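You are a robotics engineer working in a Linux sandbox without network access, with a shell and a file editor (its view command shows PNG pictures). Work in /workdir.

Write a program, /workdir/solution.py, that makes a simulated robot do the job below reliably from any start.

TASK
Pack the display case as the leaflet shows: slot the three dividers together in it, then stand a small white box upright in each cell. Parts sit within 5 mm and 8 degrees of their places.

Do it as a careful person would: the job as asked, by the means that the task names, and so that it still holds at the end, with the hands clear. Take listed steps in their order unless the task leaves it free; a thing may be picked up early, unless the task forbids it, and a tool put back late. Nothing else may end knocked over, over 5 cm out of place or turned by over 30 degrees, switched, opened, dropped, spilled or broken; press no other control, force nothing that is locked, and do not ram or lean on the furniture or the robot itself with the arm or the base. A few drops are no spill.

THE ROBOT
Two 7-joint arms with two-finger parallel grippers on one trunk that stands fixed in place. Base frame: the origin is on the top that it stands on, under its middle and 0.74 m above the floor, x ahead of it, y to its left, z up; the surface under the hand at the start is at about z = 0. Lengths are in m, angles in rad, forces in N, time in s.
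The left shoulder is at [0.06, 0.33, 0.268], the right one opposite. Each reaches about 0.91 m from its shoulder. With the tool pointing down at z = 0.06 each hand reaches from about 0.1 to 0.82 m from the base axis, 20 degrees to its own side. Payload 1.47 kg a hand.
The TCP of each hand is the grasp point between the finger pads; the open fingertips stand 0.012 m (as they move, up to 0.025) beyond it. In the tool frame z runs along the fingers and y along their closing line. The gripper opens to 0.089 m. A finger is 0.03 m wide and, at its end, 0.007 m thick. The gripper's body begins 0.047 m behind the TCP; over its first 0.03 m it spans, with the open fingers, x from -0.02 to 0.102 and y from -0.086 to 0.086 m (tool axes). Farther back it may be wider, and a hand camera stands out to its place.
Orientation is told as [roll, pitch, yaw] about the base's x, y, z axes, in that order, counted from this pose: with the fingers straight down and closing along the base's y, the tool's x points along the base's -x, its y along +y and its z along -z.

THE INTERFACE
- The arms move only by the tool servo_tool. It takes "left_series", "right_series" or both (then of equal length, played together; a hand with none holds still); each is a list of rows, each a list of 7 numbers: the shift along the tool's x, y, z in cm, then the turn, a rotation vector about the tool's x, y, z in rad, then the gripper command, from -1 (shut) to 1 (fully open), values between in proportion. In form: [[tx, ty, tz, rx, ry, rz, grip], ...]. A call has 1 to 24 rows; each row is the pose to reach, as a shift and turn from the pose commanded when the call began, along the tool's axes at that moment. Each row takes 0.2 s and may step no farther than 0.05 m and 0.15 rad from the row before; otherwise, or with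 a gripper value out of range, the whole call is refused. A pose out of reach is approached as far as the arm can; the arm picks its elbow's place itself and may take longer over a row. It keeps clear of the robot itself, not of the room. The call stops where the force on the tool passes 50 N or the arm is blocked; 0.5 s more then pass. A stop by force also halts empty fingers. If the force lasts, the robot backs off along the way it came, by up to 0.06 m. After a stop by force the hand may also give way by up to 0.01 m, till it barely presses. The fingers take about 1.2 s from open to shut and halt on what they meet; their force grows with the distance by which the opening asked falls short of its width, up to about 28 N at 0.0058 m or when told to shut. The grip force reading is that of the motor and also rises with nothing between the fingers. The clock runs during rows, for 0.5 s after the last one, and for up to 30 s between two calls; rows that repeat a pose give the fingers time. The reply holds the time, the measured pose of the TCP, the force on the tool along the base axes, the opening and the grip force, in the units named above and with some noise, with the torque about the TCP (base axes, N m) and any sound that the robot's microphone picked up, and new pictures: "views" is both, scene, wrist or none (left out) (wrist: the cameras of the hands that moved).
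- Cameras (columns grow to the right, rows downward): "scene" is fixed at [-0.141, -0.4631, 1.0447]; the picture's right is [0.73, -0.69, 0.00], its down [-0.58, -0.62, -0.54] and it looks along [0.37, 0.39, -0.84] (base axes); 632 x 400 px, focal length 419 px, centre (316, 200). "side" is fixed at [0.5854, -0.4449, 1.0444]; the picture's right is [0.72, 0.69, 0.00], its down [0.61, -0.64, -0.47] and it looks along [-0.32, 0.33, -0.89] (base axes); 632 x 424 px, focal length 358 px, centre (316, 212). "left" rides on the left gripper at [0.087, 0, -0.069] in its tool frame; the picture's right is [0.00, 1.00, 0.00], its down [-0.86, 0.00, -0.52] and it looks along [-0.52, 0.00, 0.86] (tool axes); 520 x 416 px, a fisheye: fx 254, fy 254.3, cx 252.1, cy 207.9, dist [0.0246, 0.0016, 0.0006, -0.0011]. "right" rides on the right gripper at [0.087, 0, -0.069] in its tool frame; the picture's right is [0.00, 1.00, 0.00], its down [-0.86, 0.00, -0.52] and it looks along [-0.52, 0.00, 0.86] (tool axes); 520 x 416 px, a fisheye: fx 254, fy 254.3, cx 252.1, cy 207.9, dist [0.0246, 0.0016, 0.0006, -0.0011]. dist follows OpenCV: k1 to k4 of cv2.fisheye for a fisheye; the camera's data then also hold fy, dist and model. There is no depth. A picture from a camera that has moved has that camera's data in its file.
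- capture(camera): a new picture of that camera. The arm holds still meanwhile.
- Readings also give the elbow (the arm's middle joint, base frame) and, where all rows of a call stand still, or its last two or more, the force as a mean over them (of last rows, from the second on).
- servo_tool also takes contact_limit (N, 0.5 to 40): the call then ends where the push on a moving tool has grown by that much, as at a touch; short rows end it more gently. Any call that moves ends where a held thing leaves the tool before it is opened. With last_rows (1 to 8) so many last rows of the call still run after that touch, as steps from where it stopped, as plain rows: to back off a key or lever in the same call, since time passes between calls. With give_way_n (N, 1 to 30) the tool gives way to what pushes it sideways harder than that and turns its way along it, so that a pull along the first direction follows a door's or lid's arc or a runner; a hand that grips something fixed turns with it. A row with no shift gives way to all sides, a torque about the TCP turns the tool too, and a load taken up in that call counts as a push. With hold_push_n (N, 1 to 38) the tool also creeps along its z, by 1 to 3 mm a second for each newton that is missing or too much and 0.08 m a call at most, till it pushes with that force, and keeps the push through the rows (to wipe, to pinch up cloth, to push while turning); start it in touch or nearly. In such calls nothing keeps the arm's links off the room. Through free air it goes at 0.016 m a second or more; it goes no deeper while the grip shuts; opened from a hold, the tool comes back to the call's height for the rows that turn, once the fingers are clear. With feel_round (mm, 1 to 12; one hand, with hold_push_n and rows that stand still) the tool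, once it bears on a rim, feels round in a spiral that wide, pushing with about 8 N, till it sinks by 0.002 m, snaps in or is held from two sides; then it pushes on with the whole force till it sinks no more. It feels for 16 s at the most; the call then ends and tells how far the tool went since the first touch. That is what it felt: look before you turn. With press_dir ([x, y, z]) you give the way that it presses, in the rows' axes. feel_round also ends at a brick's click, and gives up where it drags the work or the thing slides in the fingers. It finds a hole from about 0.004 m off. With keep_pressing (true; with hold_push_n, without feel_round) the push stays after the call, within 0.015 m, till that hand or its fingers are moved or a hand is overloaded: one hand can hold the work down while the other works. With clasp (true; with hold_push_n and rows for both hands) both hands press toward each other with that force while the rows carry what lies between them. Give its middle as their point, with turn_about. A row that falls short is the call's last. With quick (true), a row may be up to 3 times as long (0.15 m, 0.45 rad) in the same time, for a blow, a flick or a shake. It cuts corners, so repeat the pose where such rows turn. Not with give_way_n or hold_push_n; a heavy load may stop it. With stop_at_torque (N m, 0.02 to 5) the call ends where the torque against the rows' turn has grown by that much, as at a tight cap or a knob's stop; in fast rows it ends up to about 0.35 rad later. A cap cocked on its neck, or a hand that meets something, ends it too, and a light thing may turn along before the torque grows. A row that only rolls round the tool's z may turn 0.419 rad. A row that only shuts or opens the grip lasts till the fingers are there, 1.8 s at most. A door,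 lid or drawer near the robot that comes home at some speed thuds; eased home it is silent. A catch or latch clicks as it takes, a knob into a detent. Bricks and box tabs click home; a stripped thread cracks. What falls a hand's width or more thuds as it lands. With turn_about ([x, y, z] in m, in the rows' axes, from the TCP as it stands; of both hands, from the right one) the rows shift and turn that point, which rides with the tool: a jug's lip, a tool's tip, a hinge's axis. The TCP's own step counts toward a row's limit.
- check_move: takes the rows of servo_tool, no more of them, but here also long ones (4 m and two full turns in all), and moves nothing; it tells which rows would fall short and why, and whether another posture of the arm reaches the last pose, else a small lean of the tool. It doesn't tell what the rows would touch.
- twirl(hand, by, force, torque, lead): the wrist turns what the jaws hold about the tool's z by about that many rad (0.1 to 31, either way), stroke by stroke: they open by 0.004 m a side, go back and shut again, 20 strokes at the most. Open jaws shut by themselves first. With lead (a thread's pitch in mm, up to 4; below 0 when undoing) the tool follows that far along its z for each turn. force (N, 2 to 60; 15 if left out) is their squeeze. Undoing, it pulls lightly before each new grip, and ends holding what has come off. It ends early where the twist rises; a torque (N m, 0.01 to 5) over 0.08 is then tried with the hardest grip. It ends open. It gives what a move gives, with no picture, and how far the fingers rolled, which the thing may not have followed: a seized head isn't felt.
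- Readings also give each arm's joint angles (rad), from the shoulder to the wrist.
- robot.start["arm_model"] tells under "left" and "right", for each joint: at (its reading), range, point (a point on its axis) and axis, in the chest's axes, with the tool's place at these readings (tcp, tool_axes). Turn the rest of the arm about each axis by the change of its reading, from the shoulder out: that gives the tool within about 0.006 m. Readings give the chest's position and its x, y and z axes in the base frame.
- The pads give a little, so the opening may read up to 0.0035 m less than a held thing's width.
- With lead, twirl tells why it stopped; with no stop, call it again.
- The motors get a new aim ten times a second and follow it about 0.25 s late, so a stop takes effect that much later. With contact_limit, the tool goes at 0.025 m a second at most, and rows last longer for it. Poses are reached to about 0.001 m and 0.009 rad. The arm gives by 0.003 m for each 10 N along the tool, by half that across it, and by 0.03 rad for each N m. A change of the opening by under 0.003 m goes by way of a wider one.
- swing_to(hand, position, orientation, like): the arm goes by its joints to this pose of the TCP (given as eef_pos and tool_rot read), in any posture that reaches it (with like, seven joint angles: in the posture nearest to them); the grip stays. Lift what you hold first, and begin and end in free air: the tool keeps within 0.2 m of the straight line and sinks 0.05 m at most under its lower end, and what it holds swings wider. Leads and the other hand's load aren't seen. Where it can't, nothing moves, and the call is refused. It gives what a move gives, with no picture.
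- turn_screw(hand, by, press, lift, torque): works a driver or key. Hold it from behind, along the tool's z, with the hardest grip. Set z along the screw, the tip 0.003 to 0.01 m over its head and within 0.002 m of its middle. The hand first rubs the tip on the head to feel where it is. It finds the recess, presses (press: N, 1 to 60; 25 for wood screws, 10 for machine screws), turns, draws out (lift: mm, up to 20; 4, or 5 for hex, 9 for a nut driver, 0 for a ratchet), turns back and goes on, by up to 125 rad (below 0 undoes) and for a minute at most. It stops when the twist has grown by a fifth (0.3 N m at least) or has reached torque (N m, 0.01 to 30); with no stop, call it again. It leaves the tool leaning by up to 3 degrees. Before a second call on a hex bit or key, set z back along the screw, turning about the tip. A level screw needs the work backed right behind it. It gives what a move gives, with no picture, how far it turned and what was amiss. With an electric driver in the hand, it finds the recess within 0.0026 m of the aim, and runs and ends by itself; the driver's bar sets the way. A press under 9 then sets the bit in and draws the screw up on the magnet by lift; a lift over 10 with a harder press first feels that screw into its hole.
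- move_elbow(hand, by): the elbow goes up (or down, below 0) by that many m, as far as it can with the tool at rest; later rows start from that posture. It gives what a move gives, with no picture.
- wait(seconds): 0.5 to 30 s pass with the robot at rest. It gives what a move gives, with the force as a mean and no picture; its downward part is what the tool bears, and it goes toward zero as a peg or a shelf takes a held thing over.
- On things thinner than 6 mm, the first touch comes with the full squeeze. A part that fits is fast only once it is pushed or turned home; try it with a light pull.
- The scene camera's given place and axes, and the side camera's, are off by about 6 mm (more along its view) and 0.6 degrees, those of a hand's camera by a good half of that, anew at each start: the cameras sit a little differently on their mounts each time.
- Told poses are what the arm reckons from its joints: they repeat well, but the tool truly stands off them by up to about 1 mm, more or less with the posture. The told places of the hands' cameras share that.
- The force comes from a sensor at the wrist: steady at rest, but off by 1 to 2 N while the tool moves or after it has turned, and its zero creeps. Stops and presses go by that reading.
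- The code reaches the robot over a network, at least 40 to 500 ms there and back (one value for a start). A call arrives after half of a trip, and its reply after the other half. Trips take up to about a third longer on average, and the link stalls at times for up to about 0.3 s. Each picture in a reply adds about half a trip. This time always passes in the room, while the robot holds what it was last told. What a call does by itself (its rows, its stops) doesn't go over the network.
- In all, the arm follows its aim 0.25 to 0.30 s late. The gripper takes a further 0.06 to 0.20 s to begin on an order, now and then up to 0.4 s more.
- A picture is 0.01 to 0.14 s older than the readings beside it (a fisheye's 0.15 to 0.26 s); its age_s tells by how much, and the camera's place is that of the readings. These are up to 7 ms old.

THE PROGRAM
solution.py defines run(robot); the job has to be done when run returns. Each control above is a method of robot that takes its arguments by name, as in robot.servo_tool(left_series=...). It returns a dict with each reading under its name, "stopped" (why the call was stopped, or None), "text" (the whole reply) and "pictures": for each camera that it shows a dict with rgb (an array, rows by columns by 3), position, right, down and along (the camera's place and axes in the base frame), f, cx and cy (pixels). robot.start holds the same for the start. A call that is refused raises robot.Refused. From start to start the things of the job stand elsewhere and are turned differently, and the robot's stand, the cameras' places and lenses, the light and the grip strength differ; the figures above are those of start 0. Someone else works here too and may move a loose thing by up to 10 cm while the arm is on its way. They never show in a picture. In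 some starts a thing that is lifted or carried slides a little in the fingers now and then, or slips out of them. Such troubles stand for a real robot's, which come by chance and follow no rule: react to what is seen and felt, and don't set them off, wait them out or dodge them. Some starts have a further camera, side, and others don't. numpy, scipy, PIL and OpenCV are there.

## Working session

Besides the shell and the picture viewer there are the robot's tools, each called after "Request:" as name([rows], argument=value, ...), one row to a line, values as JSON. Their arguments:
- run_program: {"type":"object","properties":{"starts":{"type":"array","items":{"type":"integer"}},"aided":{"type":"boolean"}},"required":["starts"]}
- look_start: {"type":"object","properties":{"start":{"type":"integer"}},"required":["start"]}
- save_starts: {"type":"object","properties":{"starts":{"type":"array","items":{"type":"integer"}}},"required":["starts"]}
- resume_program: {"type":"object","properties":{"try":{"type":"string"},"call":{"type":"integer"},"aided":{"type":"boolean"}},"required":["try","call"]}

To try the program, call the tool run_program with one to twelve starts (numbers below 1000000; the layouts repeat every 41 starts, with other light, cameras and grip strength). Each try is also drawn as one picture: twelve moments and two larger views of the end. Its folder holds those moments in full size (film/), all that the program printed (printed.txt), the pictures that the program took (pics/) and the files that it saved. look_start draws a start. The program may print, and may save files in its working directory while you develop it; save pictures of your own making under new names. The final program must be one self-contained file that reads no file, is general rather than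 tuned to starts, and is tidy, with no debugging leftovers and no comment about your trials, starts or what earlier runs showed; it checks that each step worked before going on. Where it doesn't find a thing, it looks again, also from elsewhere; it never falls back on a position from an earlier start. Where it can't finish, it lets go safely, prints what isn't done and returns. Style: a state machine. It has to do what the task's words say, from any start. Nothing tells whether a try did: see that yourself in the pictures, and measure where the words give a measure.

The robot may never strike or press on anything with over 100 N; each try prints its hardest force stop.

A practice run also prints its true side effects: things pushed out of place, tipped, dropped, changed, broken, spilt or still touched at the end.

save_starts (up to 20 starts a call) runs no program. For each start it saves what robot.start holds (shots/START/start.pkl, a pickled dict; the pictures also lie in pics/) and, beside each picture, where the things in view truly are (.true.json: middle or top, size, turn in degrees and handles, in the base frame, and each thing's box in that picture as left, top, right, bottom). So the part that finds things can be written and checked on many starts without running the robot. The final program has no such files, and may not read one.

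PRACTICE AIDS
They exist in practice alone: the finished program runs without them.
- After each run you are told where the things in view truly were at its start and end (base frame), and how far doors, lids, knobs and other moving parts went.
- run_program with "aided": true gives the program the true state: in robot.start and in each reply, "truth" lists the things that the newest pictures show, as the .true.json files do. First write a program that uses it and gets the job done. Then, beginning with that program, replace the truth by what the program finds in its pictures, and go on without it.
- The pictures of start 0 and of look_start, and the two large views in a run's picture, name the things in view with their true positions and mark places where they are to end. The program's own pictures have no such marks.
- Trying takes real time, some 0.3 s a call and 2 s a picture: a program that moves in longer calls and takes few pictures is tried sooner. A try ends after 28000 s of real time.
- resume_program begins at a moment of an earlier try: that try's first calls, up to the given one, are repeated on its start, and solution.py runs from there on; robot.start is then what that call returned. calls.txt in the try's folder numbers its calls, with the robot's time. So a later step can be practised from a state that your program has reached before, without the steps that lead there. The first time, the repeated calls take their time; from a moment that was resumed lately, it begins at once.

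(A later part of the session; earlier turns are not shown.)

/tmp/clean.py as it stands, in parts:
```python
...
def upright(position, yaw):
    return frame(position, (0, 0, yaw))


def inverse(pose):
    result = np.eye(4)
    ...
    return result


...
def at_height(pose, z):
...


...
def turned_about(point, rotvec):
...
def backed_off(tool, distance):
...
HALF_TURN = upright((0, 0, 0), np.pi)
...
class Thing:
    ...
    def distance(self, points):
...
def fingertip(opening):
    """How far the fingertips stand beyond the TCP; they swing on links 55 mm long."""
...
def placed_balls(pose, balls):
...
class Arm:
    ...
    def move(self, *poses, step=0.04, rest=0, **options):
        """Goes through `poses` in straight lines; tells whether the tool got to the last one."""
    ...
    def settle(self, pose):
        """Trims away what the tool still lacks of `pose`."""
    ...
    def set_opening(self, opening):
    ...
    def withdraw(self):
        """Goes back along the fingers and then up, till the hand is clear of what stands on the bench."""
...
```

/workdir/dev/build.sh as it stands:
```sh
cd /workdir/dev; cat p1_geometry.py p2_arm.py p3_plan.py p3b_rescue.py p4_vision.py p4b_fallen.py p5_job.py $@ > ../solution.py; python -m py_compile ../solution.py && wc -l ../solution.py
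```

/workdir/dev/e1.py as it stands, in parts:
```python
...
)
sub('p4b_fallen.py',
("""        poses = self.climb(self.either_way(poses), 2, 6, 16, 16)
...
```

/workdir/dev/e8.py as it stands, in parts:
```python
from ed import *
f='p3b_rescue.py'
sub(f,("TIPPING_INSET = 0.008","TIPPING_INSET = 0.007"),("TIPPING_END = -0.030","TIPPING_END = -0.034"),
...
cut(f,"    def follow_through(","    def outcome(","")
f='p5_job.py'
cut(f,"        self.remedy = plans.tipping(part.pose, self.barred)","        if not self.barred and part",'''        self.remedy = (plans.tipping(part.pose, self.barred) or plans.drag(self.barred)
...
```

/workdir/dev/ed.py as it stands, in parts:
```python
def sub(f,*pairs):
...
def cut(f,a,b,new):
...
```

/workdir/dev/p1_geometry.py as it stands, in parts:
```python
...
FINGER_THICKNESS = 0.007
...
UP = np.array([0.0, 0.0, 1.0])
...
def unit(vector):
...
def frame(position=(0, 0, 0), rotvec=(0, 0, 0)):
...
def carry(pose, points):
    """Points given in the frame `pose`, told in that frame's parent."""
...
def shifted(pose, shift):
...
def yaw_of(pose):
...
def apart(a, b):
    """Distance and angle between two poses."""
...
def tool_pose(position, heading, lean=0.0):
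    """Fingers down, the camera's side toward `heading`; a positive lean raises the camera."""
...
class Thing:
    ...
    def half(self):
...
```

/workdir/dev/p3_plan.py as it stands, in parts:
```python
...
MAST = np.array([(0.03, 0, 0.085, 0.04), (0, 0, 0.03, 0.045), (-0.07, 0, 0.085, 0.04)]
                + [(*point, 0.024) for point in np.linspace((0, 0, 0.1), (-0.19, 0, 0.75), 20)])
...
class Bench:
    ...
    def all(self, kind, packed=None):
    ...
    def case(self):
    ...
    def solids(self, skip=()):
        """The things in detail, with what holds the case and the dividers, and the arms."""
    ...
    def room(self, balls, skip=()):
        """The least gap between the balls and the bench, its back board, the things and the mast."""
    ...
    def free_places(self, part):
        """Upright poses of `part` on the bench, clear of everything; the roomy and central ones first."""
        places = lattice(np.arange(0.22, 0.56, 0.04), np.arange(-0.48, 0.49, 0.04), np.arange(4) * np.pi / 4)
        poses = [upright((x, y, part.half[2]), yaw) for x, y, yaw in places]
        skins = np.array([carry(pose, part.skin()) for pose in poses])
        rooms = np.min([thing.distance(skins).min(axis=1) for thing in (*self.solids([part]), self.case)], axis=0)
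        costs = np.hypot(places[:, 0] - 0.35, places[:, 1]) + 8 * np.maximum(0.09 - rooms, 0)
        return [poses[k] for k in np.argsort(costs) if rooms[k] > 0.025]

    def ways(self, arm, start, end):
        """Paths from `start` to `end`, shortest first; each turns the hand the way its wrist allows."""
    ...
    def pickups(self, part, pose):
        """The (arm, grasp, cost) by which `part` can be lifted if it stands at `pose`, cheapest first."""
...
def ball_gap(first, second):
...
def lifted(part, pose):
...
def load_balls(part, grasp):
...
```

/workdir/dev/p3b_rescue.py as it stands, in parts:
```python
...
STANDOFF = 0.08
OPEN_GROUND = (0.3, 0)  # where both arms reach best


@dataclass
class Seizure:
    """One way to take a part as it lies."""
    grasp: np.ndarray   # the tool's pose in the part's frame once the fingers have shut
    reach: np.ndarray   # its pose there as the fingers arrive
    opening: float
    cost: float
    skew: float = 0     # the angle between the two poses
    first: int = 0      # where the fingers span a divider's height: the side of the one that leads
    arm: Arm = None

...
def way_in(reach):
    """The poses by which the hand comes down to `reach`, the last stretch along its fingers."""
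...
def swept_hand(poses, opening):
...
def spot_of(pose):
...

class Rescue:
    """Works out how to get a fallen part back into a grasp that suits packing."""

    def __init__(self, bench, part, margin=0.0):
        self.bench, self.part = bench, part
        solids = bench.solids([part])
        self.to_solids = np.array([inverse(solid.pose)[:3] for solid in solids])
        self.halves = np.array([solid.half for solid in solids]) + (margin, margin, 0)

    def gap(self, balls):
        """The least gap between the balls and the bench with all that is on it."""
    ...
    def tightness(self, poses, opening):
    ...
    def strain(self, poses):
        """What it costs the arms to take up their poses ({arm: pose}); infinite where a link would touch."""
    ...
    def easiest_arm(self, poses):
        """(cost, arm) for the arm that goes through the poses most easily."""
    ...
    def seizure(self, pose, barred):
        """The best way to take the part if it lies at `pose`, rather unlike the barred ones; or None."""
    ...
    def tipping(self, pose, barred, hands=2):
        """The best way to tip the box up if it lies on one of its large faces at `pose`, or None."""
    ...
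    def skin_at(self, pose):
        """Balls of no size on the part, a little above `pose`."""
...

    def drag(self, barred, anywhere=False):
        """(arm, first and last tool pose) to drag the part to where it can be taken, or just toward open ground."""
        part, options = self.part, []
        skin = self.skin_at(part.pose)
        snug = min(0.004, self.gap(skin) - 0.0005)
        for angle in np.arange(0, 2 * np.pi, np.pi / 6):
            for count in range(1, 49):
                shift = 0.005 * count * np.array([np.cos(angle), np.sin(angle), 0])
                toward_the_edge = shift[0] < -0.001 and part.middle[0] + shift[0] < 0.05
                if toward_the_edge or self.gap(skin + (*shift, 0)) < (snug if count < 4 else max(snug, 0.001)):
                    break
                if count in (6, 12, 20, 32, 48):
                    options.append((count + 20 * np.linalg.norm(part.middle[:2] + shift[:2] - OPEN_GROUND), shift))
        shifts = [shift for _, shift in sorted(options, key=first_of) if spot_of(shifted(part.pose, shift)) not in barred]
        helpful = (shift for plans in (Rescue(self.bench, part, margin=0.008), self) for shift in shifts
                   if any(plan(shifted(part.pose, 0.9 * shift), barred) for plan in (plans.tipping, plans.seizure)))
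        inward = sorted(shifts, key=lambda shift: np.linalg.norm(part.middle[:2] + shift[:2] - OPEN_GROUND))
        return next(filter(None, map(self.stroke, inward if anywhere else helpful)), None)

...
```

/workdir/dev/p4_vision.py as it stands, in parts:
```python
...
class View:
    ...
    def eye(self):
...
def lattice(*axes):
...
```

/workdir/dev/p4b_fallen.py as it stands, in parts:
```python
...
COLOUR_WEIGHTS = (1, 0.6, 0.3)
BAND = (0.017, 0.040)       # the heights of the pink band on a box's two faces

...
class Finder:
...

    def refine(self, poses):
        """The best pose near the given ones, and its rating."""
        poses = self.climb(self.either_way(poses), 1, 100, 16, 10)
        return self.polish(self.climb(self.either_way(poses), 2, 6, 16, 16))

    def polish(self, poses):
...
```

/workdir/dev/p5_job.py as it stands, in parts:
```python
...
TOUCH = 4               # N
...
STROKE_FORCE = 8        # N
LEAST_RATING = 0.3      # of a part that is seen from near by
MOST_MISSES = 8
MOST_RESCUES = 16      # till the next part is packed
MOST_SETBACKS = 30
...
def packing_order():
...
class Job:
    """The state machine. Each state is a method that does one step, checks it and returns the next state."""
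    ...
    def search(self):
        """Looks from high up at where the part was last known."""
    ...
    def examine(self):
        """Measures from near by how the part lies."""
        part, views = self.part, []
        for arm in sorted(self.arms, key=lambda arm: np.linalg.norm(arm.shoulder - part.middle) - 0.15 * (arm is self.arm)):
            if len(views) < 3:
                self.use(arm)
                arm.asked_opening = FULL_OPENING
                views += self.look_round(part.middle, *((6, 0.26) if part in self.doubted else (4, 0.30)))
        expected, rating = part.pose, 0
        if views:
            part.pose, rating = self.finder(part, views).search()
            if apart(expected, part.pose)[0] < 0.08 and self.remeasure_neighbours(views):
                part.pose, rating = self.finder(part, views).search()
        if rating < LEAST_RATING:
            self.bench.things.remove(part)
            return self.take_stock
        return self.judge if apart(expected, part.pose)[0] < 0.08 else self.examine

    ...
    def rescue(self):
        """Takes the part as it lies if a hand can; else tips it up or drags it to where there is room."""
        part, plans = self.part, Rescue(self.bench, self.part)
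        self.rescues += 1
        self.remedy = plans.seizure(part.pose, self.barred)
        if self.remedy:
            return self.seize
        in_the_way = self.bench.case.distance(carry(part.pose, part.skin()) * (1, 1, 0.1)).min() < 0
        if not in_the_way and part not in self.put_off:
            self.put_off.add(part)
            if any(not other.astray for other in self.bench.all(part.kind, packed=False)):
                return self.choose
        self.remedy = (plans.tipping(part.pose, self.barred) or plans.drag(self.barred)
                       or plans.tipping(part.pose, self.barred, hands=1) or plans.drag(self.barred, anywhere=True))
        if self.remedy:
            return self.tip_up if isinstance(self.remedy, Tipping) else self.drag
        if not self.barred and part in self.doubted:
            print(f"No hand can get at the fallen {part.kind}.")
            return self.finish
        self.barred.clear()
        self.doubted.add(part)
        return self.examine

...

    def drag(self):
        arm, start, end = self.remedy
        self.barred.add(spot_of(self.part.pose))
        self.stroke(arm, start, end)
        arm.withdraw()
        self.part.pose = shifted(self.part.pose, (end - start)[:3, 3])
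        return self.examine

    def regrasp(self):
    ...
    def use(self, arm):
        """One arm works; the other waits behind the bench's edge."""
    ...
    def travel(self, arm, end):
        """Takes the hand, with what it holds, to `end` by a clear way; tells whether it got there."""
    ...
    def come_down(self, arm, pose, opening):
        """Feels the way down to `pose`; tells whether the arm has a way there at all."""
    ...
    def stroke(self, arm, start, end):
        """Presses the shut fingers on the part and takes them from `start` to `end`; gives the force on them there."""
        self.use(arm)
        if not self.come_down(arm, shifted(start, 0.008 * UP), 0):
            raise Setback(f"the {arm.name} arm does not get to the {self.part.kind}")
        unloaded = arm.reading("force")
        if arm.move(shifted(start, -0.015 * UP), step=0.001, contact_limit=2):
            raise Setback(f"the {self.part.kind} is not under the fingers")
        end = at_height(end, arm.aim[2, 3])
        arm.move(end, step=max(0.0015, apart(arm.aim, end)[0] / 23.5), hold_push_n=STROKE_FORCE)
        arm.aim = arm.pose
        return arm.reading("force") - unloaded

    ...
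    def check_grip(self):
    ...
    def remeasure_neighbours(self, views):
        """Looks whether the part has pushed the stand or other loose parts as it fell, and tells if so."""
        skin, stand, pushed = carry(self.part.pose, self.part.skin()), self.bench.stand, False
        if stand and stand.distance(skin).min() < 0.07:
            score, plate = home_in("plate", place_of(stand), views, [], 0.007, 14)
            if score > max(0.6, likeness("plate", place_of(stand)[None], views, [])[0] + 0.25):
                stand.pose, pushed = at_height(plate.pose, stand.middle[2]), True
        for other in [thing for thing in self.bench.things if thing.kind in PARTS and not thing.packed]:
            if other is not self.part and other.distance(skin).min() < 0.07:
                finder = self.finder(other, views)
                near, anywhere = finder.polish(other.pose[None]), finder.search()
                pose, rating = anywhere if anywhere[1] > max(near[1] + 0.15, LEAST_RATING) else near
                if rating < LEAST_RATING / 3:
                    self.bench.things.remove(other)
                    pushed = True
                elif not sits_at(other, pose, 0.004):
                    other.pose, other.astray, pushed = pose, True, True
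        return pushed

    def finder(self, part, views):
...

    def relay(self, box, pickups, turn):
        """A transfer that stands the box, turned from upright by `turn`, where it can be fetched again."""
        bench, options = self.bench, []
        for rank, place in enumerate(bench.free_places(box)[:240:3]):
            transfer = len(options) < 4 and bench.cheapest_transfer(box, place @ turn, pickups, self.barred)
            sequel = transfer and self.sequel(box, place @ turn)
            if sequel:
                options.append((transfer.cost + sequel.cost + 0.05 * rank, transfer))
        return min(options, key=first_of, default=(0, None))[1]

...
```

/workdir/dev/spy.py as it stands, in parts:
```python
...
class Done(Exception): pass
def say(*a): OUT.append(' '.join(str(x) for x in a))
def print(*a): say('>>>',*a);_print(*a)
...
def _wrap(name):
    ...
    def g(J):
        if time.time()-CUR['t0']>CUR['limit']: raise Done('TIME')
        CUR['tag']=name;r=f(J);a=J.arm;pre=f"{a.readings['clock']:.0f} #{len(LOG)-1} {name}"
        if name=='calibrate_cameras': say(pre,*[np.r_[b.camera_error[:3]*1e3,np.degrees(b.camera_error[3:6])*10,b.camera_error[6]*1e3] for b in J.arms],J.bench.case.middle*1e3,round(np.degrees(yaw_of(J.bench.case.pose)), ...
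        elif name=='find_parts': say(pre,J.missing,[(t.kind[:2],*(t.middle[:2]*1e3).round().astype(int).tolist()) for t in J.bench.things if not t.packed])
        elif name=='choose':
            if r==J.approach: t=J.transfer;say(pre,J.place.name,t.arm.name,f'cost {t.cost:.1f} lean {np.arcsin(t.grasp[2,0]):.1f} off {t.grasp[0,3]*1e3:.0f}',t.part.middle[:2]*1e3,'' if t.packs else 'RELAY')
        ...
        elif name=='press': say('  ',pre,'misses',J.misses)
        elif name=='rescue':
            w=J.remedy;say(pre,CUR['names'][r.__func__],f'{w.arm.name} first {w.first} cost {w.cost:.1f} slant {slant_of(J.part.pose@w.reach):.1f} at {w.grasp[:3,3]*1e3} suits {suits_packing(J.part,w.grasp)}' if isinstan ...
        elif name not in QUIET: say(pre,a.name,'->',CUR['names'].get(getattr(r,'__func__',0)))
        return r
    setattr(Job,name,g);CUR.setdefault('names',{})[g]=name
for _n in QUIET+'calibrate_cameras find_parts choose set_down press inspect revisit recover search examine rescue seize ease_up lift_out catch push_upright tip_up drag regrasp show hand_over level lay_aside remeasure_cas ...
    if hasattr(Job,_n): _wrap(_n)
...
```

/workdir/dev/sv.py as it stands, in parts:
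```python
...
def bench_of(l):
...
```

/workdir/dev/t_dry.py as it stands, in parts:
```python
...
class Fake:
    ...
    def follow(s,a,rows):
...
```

```bash
cd /workdir/dev; python - <<'E'
from ed import *
s=open('p3b_rescue.py').read()
i=s.index("    def drag(self, barred, anywhere=False):")
s=s[:i]+'''    def shove(self, barred):
        """A way to push a leaning divider along what it leans on, till it sticks out and can be taken; or None."""
        lengthwise, _, crosswise = np.abs(self.part.pose[2, :3])
        if self.part.kind == "box" or crosswise < 0.25 or lengthwise > 0.15:
            return None
        shifts = self.free_shifts(yaw_of(self.part.pose) + np.array([0, np.pi]), barred, slack=0.006)
        return next(filter(None, map(self.push, self.helpful(shifts, barred))), None)

    def drag(self, barred, anywhere=False):
        """A way to drag the part to where it can be taken, or just toward open ground; or None."""
        shifts = self.free_shifts(np.arange(12) * np.pi / 6, barred)
        inward = sorted(shifts, key=self.remoteness)
        return next(filter(None, map(self.stroke, inward if anywhere else self.helpful(shifts, barred))), None)

    def remoteness(self, shift):
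        return np.linalg.norm(self.part.middle[:2] + shift[:2] - OPEN_GROUND)

    def free_shifts(self, angles, barred, slack=0.0):
        """The shifts in these directions that have room, short ones first; the part may rub along by `slack`."""
        pose, shifts = self.part.pose, []
        skin = self.skin_at(pose @ frame((0, slack * np.sign(pose[2, 1]), 0)))
        snug = min(0.004, self.gap(skin) - 0.0005)
        for angle in angles:
            for count in range(1, 49):
                shift = 0.005 * count * np.array([np.cos(angle), np.sin(angle), 0])
                toward_the_edge = shift[0] < -0.001 and pose[0, 3] + shift[0] < 0.05
                if toward_the_edge or self.gap(skin + (*shift, 0)) < (snug if count < 4 else max(snug, 0.001)):
                    break
                if count in (6, 12, 20, 32, 48) and spot_of(shifted(pose, shift)) not in barred:
                    shifts.append(shift)
        return sorted(shifts, key=lambda shift: np.linalg.norm(shift) + 0.1 * self.remoteness(shift))

    def helpful(self, shifts, barred):
        """Those of the shifts after which the part can be taken; first where there is room to spare."""
        return (shift for plans in (Rescue(self.bench, self.part, margin=0.008), self) for shift in shifts
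                if any(plan(shifted(self.part.pose, 0.9 * shift), barred) for plan in (plans.tipping, plans.seizure)))

    def stroke(self, shift):
        """The slide by `shift` with the shut fingers on the part's upper face, or None."""
        part = self.part
        face = np.abs(part.pose[2, :3] / part.half).argmax()
        middle = part.middle + part.pose[:3, face] * np.sign(part.pose[2, face]) * part.half[face]
        spots = [middle + share * part.half[0] * part.pose[:3, 0] + 0.003 * UP for share in (0, -0.5, 0.5)]
        return self.slide(spots, np.arange(6) * np.pi / 3, shift, pressing=True)

    def push(self, shift):
        """The slide by `shift` with the shut fingers behind the part's end, or None."""
        part = self.part
        behind = -np.sign(shift @ part.pose[:3, 0]) * (part.half[0] + FINGER_THICKNESS + 0.006)
        spots = carry(part.pose, lattice([behind], [0], (0, -0.012, 0.012, -0.024, 0.024))) - 0.008 * UP
        return self.slide(spots, yaw_of(part.pose) + np.array([-1, 1]) * np.pi / 2, shift + 0.006 * unit(shift), pressing=False)

    def slide(self, spots, headings, shift, pressing):
        """The easiest slide from the first of the spots from which the fingertips can make it, or None."""
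        for spot in spots:
            options = []
            for heading in headings:
                start = tool_pose(spot + fingertip(0) * UP, heading)
                end = shifted(start, shift)
                if np.isfinite(self.tightness([*way_in(start), end, way_in(end)[0]], 0)):
                    cost, arm = self.easiest_arm([way_in(start)[0], end])
                    options += [(cost, Slide(arm, start, end, pressing))] if np.isfinite(cost) else []
            if options:
                return min(options, key=first_of)[1]
        return None
'''
s=s.replace('''class Rescue:''','''@dataclass
class Slide:
    """The shut fingers take a part along over the bench."""
    arm: Arm
    start: np.ndarray   # the tool's first and last pose
    end: np.ndarray
    pressing: bool      # on the part's upper face; else they push it by its end


class Rescue:''')
open('p3b_rescue.py','w').write(s)
sub('p5_job.py',("""        self.remedy = (plans.tipping(part.pose, self.barred) or plans.drag(self.barred)
""","""        self.remedy = (plans.tipping(part.pose, self.barred) or plans.shove(self.barred) or plans.drag(self.barred)
"""),
("isinstance(self.remedy, Tipping) else self.drag","isinstance(self.remedy, Tipping) else self.slide"),
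("else tips it up or drags it to where","else tips it up or slides it to where"),
("""    def drag(self):
        arm, start, end = self.remedy
        self.barred.add(spot_of(self.part.pose))
        self.stroke(arm, start, end)
        arm.withdraw()
        self.part.pose = shifted(self.part.pose, (end - start)[:3, 3])
        return self.examine
""","""    def slide(self):
        way, part = self.remedy, self.part
        target = shifted(part.pose, (way.end - way.start)[:3, 3])
        self.barred |= {spot_of(part.pose), spot_of(target)}
        self.use(way.arm)
        if way.pressing:
            self.stroke(way.arm, way.start, way.end)
        elif self.come_down(way.arm, way.start, 0):
            way.arm.move(way.end, step=0.004, contact_limit=TOUCH)
        way.arm.withdraw()
        part.pose = target
        return self.examine
"""),
("""        if not self.come_down(arm, shifted(start, 0.008 * UP), 0):""","""        if not self.come_down(arm, shifted(start, 0.007 * UP), 0):"""),
("""            part.pose, rating = self.finder(part, views).search()
            if apart(expected, part.pose)[0] < 0.08 and self.remeasure_neighbours(views):
                part.pose, rating = self.finder(part, views).search()
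""","""            part.pose, rating = self.finder(part, views).follow(expected)
            if apart(expected, part.pose)[0] < 0.08 and self.remeasure_neighbours(views):
                part.pose, rating = self.finder(part, views).follow(part.pose)
"""),
("""                finder = self.finder(other, views)
                near, anywhere = finder.polish(other.pose[None]), finder.search()
                pose, rating = anywhere if anywhere[1] > max(near[1] + 0.15, LEAST_RATING) else near
""","""                pose, rating = self.finder(other, views).follow(other.pose, loyalty=0.15)
"""),
("LEAST_RATING = 0.3      # of a part that is seen from near by\n",""),
("MOST_RESCUES = 16      #","MOST_RESCUES = 16       #"))
sub('p4b_fallen.py',('''    def refine(self, poses):''','''    def follow(self, pose, loyalty=0.0):
        """The best pose next to `pose`, unless one elsewhere is better by more than `loyalty`; and its rating."""
        near, anywhere = self.polish(pose[None]), self.search()
        return anywhere if anywhere[1] > max(near[1] + loyalty, LEAST_RATING) else near

    def refine(self, poses):'''),
("BAND = (0.017","LEAST_RATING = 0.3          # of a part that is seen from near by\nBAND = (0.017"))
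sub('spy.py',("tip_up drag regrasp","tip_up slide regrasp"),("if isinstance(w,Tipping) else '')","if isinstance(w,Tipping) else (w.arm.name,'drag' if w.pressing else 'SHOVE',((w.end-w.start)[:2,3]*1e3).round()) if isinstance(w,Slide) else '')"))
E
grep -n "def yaw_of" -A3 p1_geometry.py
cat > t_y6.py <<'E'
from sv import *
D=pickle.load(open('stuck.pkl','rb'));seen=set()
for d in D:
    B=bench_of(d);part=Thing(d['kind'],d['pose'],astray=True);B.things.append(part);P=part.pose;R=Rescue(B,part)
    if R.seizure(P,()): continue
    t=time.time();w=R.shove(()) or R.drag(());a='' if w else 'ANY';w=w or R.drag((),True)
    print(*d['id'],d['kind'][0],*(P[:3,3]*1e3).round().astype(int),'|',*np.degrees(np.arcsin(P[2,::2])).round().astype(int),'|',a,w and(w.arm.name,'drag' if w.pressing else 'SHOVE',((w.end-w.start)[:2,3]*1e3).round().tolist()),round(time.time()-t))
E
time OMP_NUM_THREADS=1 timeout 570 python -u t_y6.py
```

```text
102:def yaw_of(pose):
103-    return np.arctan2(pose[1, 0], pose[0, 0])
104-
105-
038 126 26 s 134 98 30 | 1 2 |  ('right', 'drag', [-30.0, 52.0]) 18
038 127 119 s 571 58 85 | 1 -76 |  ('left', 'drag', [-30.0, 0.0]) 29
038 127 157 s 571 60 85 | -2 -76 |  ('left', 'drag', [-30.0, 0.0]) 15
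038 129 56 s 196 219 7 | 0 -7 | ANY None 0
038 132 28 s 312 317 16 | 0 20 |  ('left', 'SHOVE', [66.0, -1.0]) 7
038 136 28 s 125 66 1 | 0 0 | ANY None 0
038 136 70 s 113 24 2 | -1 1 | ANY ('right', 'drag', [15.0, 26.0]) 2
038 136 94 s 114 56 1 | -2 1 | ANY ('right', 'drag', [-0.0, -60.0]) 1
038 136 106 s 116 9 1 | 1 3 | ANY ('right', 'drag', [0.0, 30.0]) 1
038 136 118 s 115 34 1 | -2 3 | ANY ('right', 'drag', [15.0, 26.0]) 3
038 136 124 s 116 62 1 | 1 2 | ANY ('right', 'drag', [-0.0, -60.0]) 1
038 147 28 s 301 54 46 | 27 7 |  ('right', 'drag', [0.0, -30.0]) 1
038 148 60 s 421 282 9 | 1 9 |  ('left', 'drag', [60.0, 0.0]) 16
038 148 72 s 456 322 2 | -1 2 |  ('left', 'drag', [0.0, 30.0]) 3
038 148 76 s 480 309 1 | 0 1 |  ('left', 'drag', [-30.0, 52.0]) 3
038 148 80 s 493 125 1 | 1 2 |  ('left', 'drag', [-15.0, -26.0]) 5
038 148 88 s 489 21 1 | 0 1 |  ('right', 'drag', [-15.0, 26.0]) 5
038 148 114 s 493 285 1 | 0 1 |  ('left', 'drag', [-50.0, 87.0]) 5
039 124 112 l 436 337 2 | 0 0 | ANY None 0
039 128 123 l 138 -152 2 | -1 0 |  ('left', 'drag', [-26.0, 15.0]) 1
039 128 131 l 138 -75 2 | 0 0 |  ('left', 'drag', [0.0, -30.0]) 0
039 133 123 l 263 -384 2 | 0 0 |  ('right', 'drag', [0.0, -30.0]) 2
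039 133 131 l 263 -383 2 | 0 0 |  ('right', 'drag', [0.0, -30.0]) 2
039 134 85 l 284 420 16 | 0 -20 |  ('left', 'SHOVE', [106.0, 1.0]) 10
039 135 39 s 344 12 4 | -1 0 |  ('left', 'drag', [-80.0, -139.0]) 4
039 135 43 s 315 11 5 | 2 0 |  ('left', 'drag', [-120.0, -208.0]) 5
039 135 51 s 279 -56 1 | 0 0 |  ('left', 'drag', [-80.0, -139.0]) 4
039 135 55 s 293 -34 1 | 0 0 |  ('right', 'drag', [-50.0, -87.0]) 3
039 135 59 s 293 -9 1 | -1 -1 |  ('right', 'drag', [-50.0, -87.0]) 3
039 135 63 s 316 -20 2 | 0 0 |  ('right', 'drag', [-50.0, -87.0]) 4
039 135 71 s 293 -61 2 | 0 0 |  ('right', 'drag', [-52.0, -30.0]) 3
039 135 91 s 302 -68 1 | 0 0 |  ('right', 'drag', [0.0, -30.0]) 2
045 124 14 l 424 337 2 | 0 1 |  ('left', 'drag', [26.0, -15.0]) 5
045 124 18 l 425 309 2 | 0 0 |  ('left', 'drag', [26.0, 15.0]) 2
045 124 22 l 453 352 2 | 0 0 |  ('left', 'drag', [-15.0, -26.0]) 4
047 140 37 s 294 102 37 | 1 58 |  ('left', 'SHOVE', [-66.0, -0.0]) 7
047 142 39 s 282 83 16 | -1 22 | ANY ('right', 'drag', [0.0, -30.0]) 55
047 142 71 s 308 85 17 | 0 22 |  ('right', 'drag', [87.0, -50.0]) 36
047 144 99 l 314 86 26 | 0 34 | ANY None 0
047 146 37 s 261 313 49 | 29 2 |  ('left', 'drag', [15.0, -26.0]) 4
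real	5m22.736s
user	5m22.002s
sys	0m0.095s
```

```bash
cd /workdir/dev; python - <<'E'
from ed import *
cut('p3b_rescue.py','    def shove(self, barred):','    def remoteness(self, shift):','''    def freeing_slide(self, barred):
        """A slide after which the part can be taken, or None; a leaning divider is pushed along what it leans on."""
        lengthwise, _, crosswise = np.abs(self.part.pose[2, :3])
        if self.part.kind != "box" and crosswise > 0.25 and lengthwise < 0.15:
            means, shifts = self.push, self.free_shifts(yaw_of(self.part.pose) + np.array([0, np.pi]), barred, slack=0.006)
        else:
            means, shifts = self.drag, self.free_shifts(ALL_ROUND, barred)
        return next(filter(None, map(means, self.helpful(shifts, barred))), None)

    def slide_inward(self, barred):
        """A slide toward open ground, or None."""
        return next(filter(None, map(self.drag, sorted(self.free_shifts(ALL_ROUND, barred), key=self.remoteness))), None)

''')
sub('p3b_rescue.py',('''    def stroke(self, shift):
        """The slide''','''    def drag(self, shift):
        """The slide'''),("np.arange(6) * np.pi / 3, shift","ALL_ROUND[::2], shift"),
("OPEN_GROUND = (0.3, 0)  # where both arms reach best\n","OPEN_GROUND = (0.3, 0)  # where both arms reach best\nALL_ROUND = np.arange(12) * np.pi / 6\n"))
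sub('p5_job.py',("shifted(start, 0.007 * UP), 0)","shifted(start, 0.008 * UP), 0)"),
("""        self.remedy = (plans.tipping(part.pose, self.barred) or plans.shove(self.barred) or plans.drag(self.barred)
                       or plans.tipping(part.pose, self.barred, hands=1) or plans.drag(self.barred, anywhere=True))
        if self.remedy:
""","""        self.remedy = plans.tipping(part.pose, self.barred) or plans.freeing_slide(self.barred)
        self.transfer = None if self.remedy else self.clearing()
        if self.transfer:
            self.part = self.transfer.part
            self.barred.add(self.part)
            return self.approach
        self.remedy = self.remedy or plans.tipping(part.pose, self.barred, hands=1) or plans.slide_inward(self.barred)
        if self.remedy:
"""),
('''"""Takes the part as it lies if a hand can; else tips it up or slides it to where there is room."""''','''"""Takes the part as it lies if a hand can; else tips it up, slides it away or makes room round it."""'''),
('''    def relay(self, box, pickups, turn):''','''    def clearing(self):
        """A transfer that stands a box elsewhere which hems the fallen part in, or None."""
        skin = carry(self.part.pose, self.part.skin())
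        gaps = {box: box.distance(skin).min() for box in self.bench.all("box", packed=False)
                if not box.astray and box not in self.barred}
        near = [box for box in sorted(gaps, key=gaps.get) if gaps[box] < 0.12]
        return next(filter(None, (self.relay(box, self.bench.pickups(box, box.pose), np.eye(4)) for box in near)), None)

    def relay(self, box, pickups, turn):'''))
sub('p3_plan.py',("""        costs = np.hypot(places[:, 0] - 0.35, places[:, 1]) + 8 * np.maximum(0.09 - rooms, 0)
""","""        costs = np.hypot(places[:, 0] - 0.35, places[:, 1]) + 8 * np.maximum(0.09 - rooms, 0)
        for fallen in [thing for thing in self.things if thing.astray and thing is not part]:
            costs += 8 * np.maximum(0.16 - fallen.distance(skins).min(axis=1), 0)
"""))
E
sh build.sh spy.py; cat > t_y6.py <<'E'
from sv import *
import vt
exec(open('p5_job.py').read())
D=pickle.load(open('stuck.pkl','rb'));want=sys.argv[1:]
for d in D:
    if '/'.join(map(str,d['id'])) not in want: continue
    B=bench_of(d);part=Thing(d['kind'],d['pose'],astray=True);B.things.append(part);P=part.pose
    J=Job.__new__(Job);J.bench=B;J.arms=B.arms;J.part=part;J.barred=set();J.places=packing_order();J.place=next(p for p in J.places if p.kind==part.kind)
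    print(*d['id'],d['kind'][0],*(P[:3,3]*1e3).round().astype(int))
    for k in range(6):
        t=time.time();R=Rescue(B,part)
        if R.seizure(part.pose,()): print('   seize');break
        w=R.freeing_slide(J.barred);T=None if w else J.clearing()
        if T: print('   move',(T.part.middle[:2]*1e3).round(),(T.goal[:2,3]*1e3).round(),round(time.time()-t));T.part.pose=T.goal;J.barred.add(T.part);continue
        a='' if w else 'ANY';w=w or R.slide_inward(J.barred)
        if not w: print('   STUCK');break
        print('  ',a,w.arm.name,'drag' if w.pressing else 'SHOVE',((w.end-w.start)[:2,3]*1e3).round().tolist(),round(time.time()-t))
        J.barred.add(spot_of(part.pose));part.pose=shifted(part.pose,.9*(w.end-w.start)[:3,3])
E
time OMP_NUM_THREADS=1 timeout 570 python -u t_y6.py 047/142/39 047/144/99 038/136/28 039/124/112 038/129/56 038/127/119
```

```text
2708 ../solution.py
038 127 119 s 571 58 85
   move [470. 124.] [ 540. -320.] 33
   move [ 472. -118.] [ 340. -480.] 29
   ANY left drag [-160.0, 0.0] 29
   seize
038 129 56 s 196 219 7
   STUCK
038 136 28 s 125 66 1
   move [  91. -148.] [500. 280.] 2
   STUCK
039 124 112 l 436 337 2
   move [443. 129.] [ 540. -240.] 2
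   STUCK
047 142 39 s 282 83 16
   move [107. 131.] [ 380. -400.] 18
    left SHOVE [-66.0, 1.0] 12
   seize
047 144 99 l 314 86 26
   move [385.  -9.] [ 300. -240.] 7
   seize
real	2m19.079s
user	2m16.620s
sys	0m2.227s
```

```bash
cd /workdir/dev; cat > t_y7.py <<'E'
from sv import *
D=pickle.load(open('stuck.pkl','rb'));want=sys.argv[1:]
for d in D:
    if '/'.join(map(str,d['id'])) not in want: continue
    B=bench_of(d);part=Thing(d['kind'],d['pose'],astray=True);B.things.append(part);P=part.pose;R=Rescue(B,part)
    sk=R.skin_at(P);fs=R.free_shifts(ALL_ROUND,())
    print(d['id'],'gap',R.gap(sk)*1e3,'n',len(fs),'case',B.case.middle,[(s.kind,round(s.distance(sk[:,:3]).min()*1e3,1)) for s in B.solids([part]) if s.distance(sk[:,:3]).min()<.04],'mast',ball_gap(sk,MAST))
    for h in ALL_ROUND[::2]:
        st=tool_pose(part.middle+(0.0045+fingertip(0))*UP,h)
        print('   ',round(h,1),round(R.gap(swept_hand(way_in(st),0))*1e3),[[round(float(R.strain({a:p})),1) for p in (way_in(st)[0],st)] for a in B.arms])
E
OMP_NUM_THREADS=1 python t_y7.py 038/136/28 039/124/112 038/129/56; python sv.py 038 a 136:27 129:55; cp ../v/a.png ../v/b.png; python sv.py 039 a 124:111; python -c "
import cv2,numpy as np;cv2.imwrite('/workdir/v/a.png',np.hstack([cv2.imread('/workdir/v/b.png'),cv2.imread('/workdir/v/a.png')]))"
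```

```text
('038', '129', 56) gap 3.362382738282193 n 0 case [ 0.28 -0.05  0.04] [('long divider', np.float64(5.7)), ('bracket', np.float64(18.4)), ('plate', np.float64(6.1)), ('jaws', np.float64(3.4)), ('jaws', np.float64(16.5)), ('flange', np.float64(18.7))] mast 0.1972376007090431
    0.0 2 [[0.1, 0.0], [0.0, inf]]
    1.0 -5 [[0.1, 0.0], [0.0, inf]]
    2.1 12 [[inf, 0.8], [1.6, inf]]
    3.1 12 [[0.2, 0.2], [0.5, inf]]
    4.2 12 [[inf, inf], [0.0, inf]]
    5.2 12 [[0.9, 0.4], [0.0, inf]]
('038', '136', 28) gap 4.084480039579278 n 0 case [ 0.29 -0.05  0.04] [('long divider', np.float64(24.5)), ('lining', np.float64(23.6)), ('wall', np.float64(22.1)), ('wall', np.float64(21.5)), ('lining', np.float64(23.9)), ('lining', np.float64(23.3)), ('bracket', np.float64(15.1)), ('bracket', np.float64(4.1)), ('plate', np.float64(15.6)), ('jaws', np.float64(38.6))] mast 0.009118664532528221
    0.0 1 [[0.0, 0.0], [0.0, 0.0]]
    1.0 14 [[0.0, 0.0], [0.2, 0.2]]
    2.1 14 [[0.0, 0.0], [inf, inf]]
    3.1 4 [[0.0, 0.0], [0.0, 0.0]]
    4.2 -9 [[1.0, 1.0], [0.0, 0.0]]
    5.2 14 [[0.3, 0.3], [0.0, 0.0]]
('039', '124', 112) gap 3.569963701638423 n 0 case [0.29 0.25 0.04] [('leaflet', np.float64(7.7)), ('long divider', np.float64(28.4)), ('box', np.float64(27.2)), ('short divider', np.float64(32.1)), ('lining', np.float64(15.8)), ('wall', np.float64(14.7)), ('lining', np.float64(15.8)), ('bracket', np.float64(9.9)), ('bracket', np.float64(3.6)), ('wall', np.float64(13.3)), ('lining', np.float64(14.8)), ('plate', np.float64(19.0))] mast 0.40427384200539535
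    0.0 12 [[inf, inf], [0.0, 0.0]]
    1.0 15 [[inf, inf], [0.0, 0.0]]
    2.1 15 [[inf, inf], [0.0, 0.0]]
    3.1 8 [[inf, inf], [inf, inf]]
    4.2 0 [[inf, inf], [0.0, 0.0]]
    5.2 15 [[inf, inf], [0.0, 0.0]]
```

View /workdir/v/a.png

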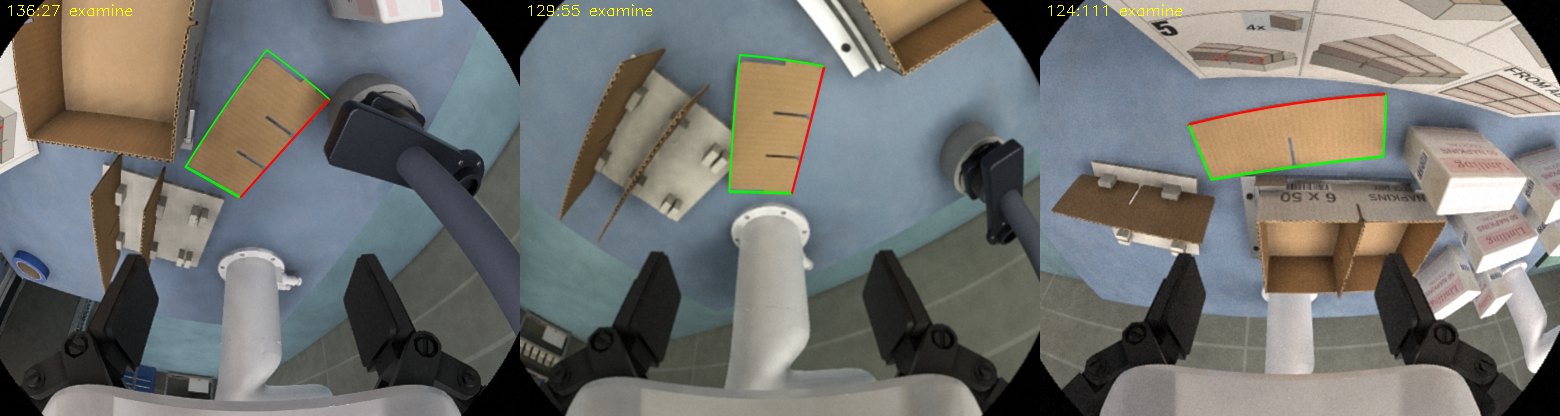

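```bash
cd /workdir/dev; cat > exp15.py <<'E'

# dividers put leaning on the case or wedged in it, to practise the rescue
_bring=Job.bring
def lean(J,rng):
    a,p,case=J.arm,J.part,J.bench.case;R=Rescue(J.bench,p)
    for _ in range(60):
        q=rng.choice([0,1,2,3],p=[.15,.35,.15,.35]);d=rng.uniform(.045,.082)
        wall=at_height(case.pose,0)@upright((0,0,0),q*np.pi/2)@frame((rng.uniform(-.01,.01),case.half[1-q%2]+d,0.008))
        P=wall@frame(rotvec=(.17,0,0))@frame((0,0,p.half[2]))@(HALF_TURN if rng.random()<.5 else np.eye(4))
        T=P@a.hold.grasp
        if R.gap(placed_balls(P,load_balls(p,np.eye(4))))>.003 and np.isfinite(R.tightness([*way_in(T),T],.02)+R.strain({a:T})) and J.travel(a,lifted(p,P)@a.hold.grasp):
            a.move(T,step=.006,contact_limit=4);say('DROP lean',q,round(d*1e3));return
    say('DROP nowhere')
def wedge(J,rng):
    a,p=J.arm,J.part;s=rng.choice([-1,1]);th=rng.uniform(.08,.17)*(1 if 'short' in p.kind else .6)
    P=J.transfer.goal@frame((-s*.0008,rng.choice([0,.015,-.02]) if 'short' in p.kind else 0,0))@turned_about((0,0,-p.half[2]),(0,s*th,0))
    J.travel(a,lifted(p,P)@a.hold.grasp);a.move(shifted(P,.115*UP)@a.hold.grasp,step=.015);a.settle(a.aim);a.move(P@a.hold.grasp,step=.004,contact_limit=5);say('DROP wedge',round(th,2),(a.pose@inverse(a.hold.grasp))[:3,3]*1e3)
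def bring(J):
    if not hasattr(J,'rng'):
        J.rng=np.random.default_rng(int(J.robot.start['pictures']['scene']['rgb'].sum())+SEED);J.todo=[(0,wedge),(0,lean),(1,lean),(1,wedge),(2,lean)]
        if J.rng.random()<.4: J.todo[:2]=J.todo[1::-1]
    n=sum(p.part is not None for p in J.places)
    if J.transfer.packs:
        if not J.todo and n>J.lastn: raise Done('ok')
        if J.todo and n>=J.todo[0][0]:
            J.lastn=n;CUR['tag']='press';J.todo.pop(0)[1](J,J.rng);a=J.arm;a.set_opening(.012);a.move(backed_off(a.aim,.04),step=.01);a.withdraw();a.set_opening(0);J.part.pose=a.pose@inverse(a.hold.grasp);J.check_grip()
    return _bring(J)
Job.bring=bring;CUR['names'][bring]='bring'
SEED=0;CUR["limit"]=2000;MOST_SETBACKS=14
E
sh build.sh spy.py exp15.py
```

```text
2737 ../solution.py
```

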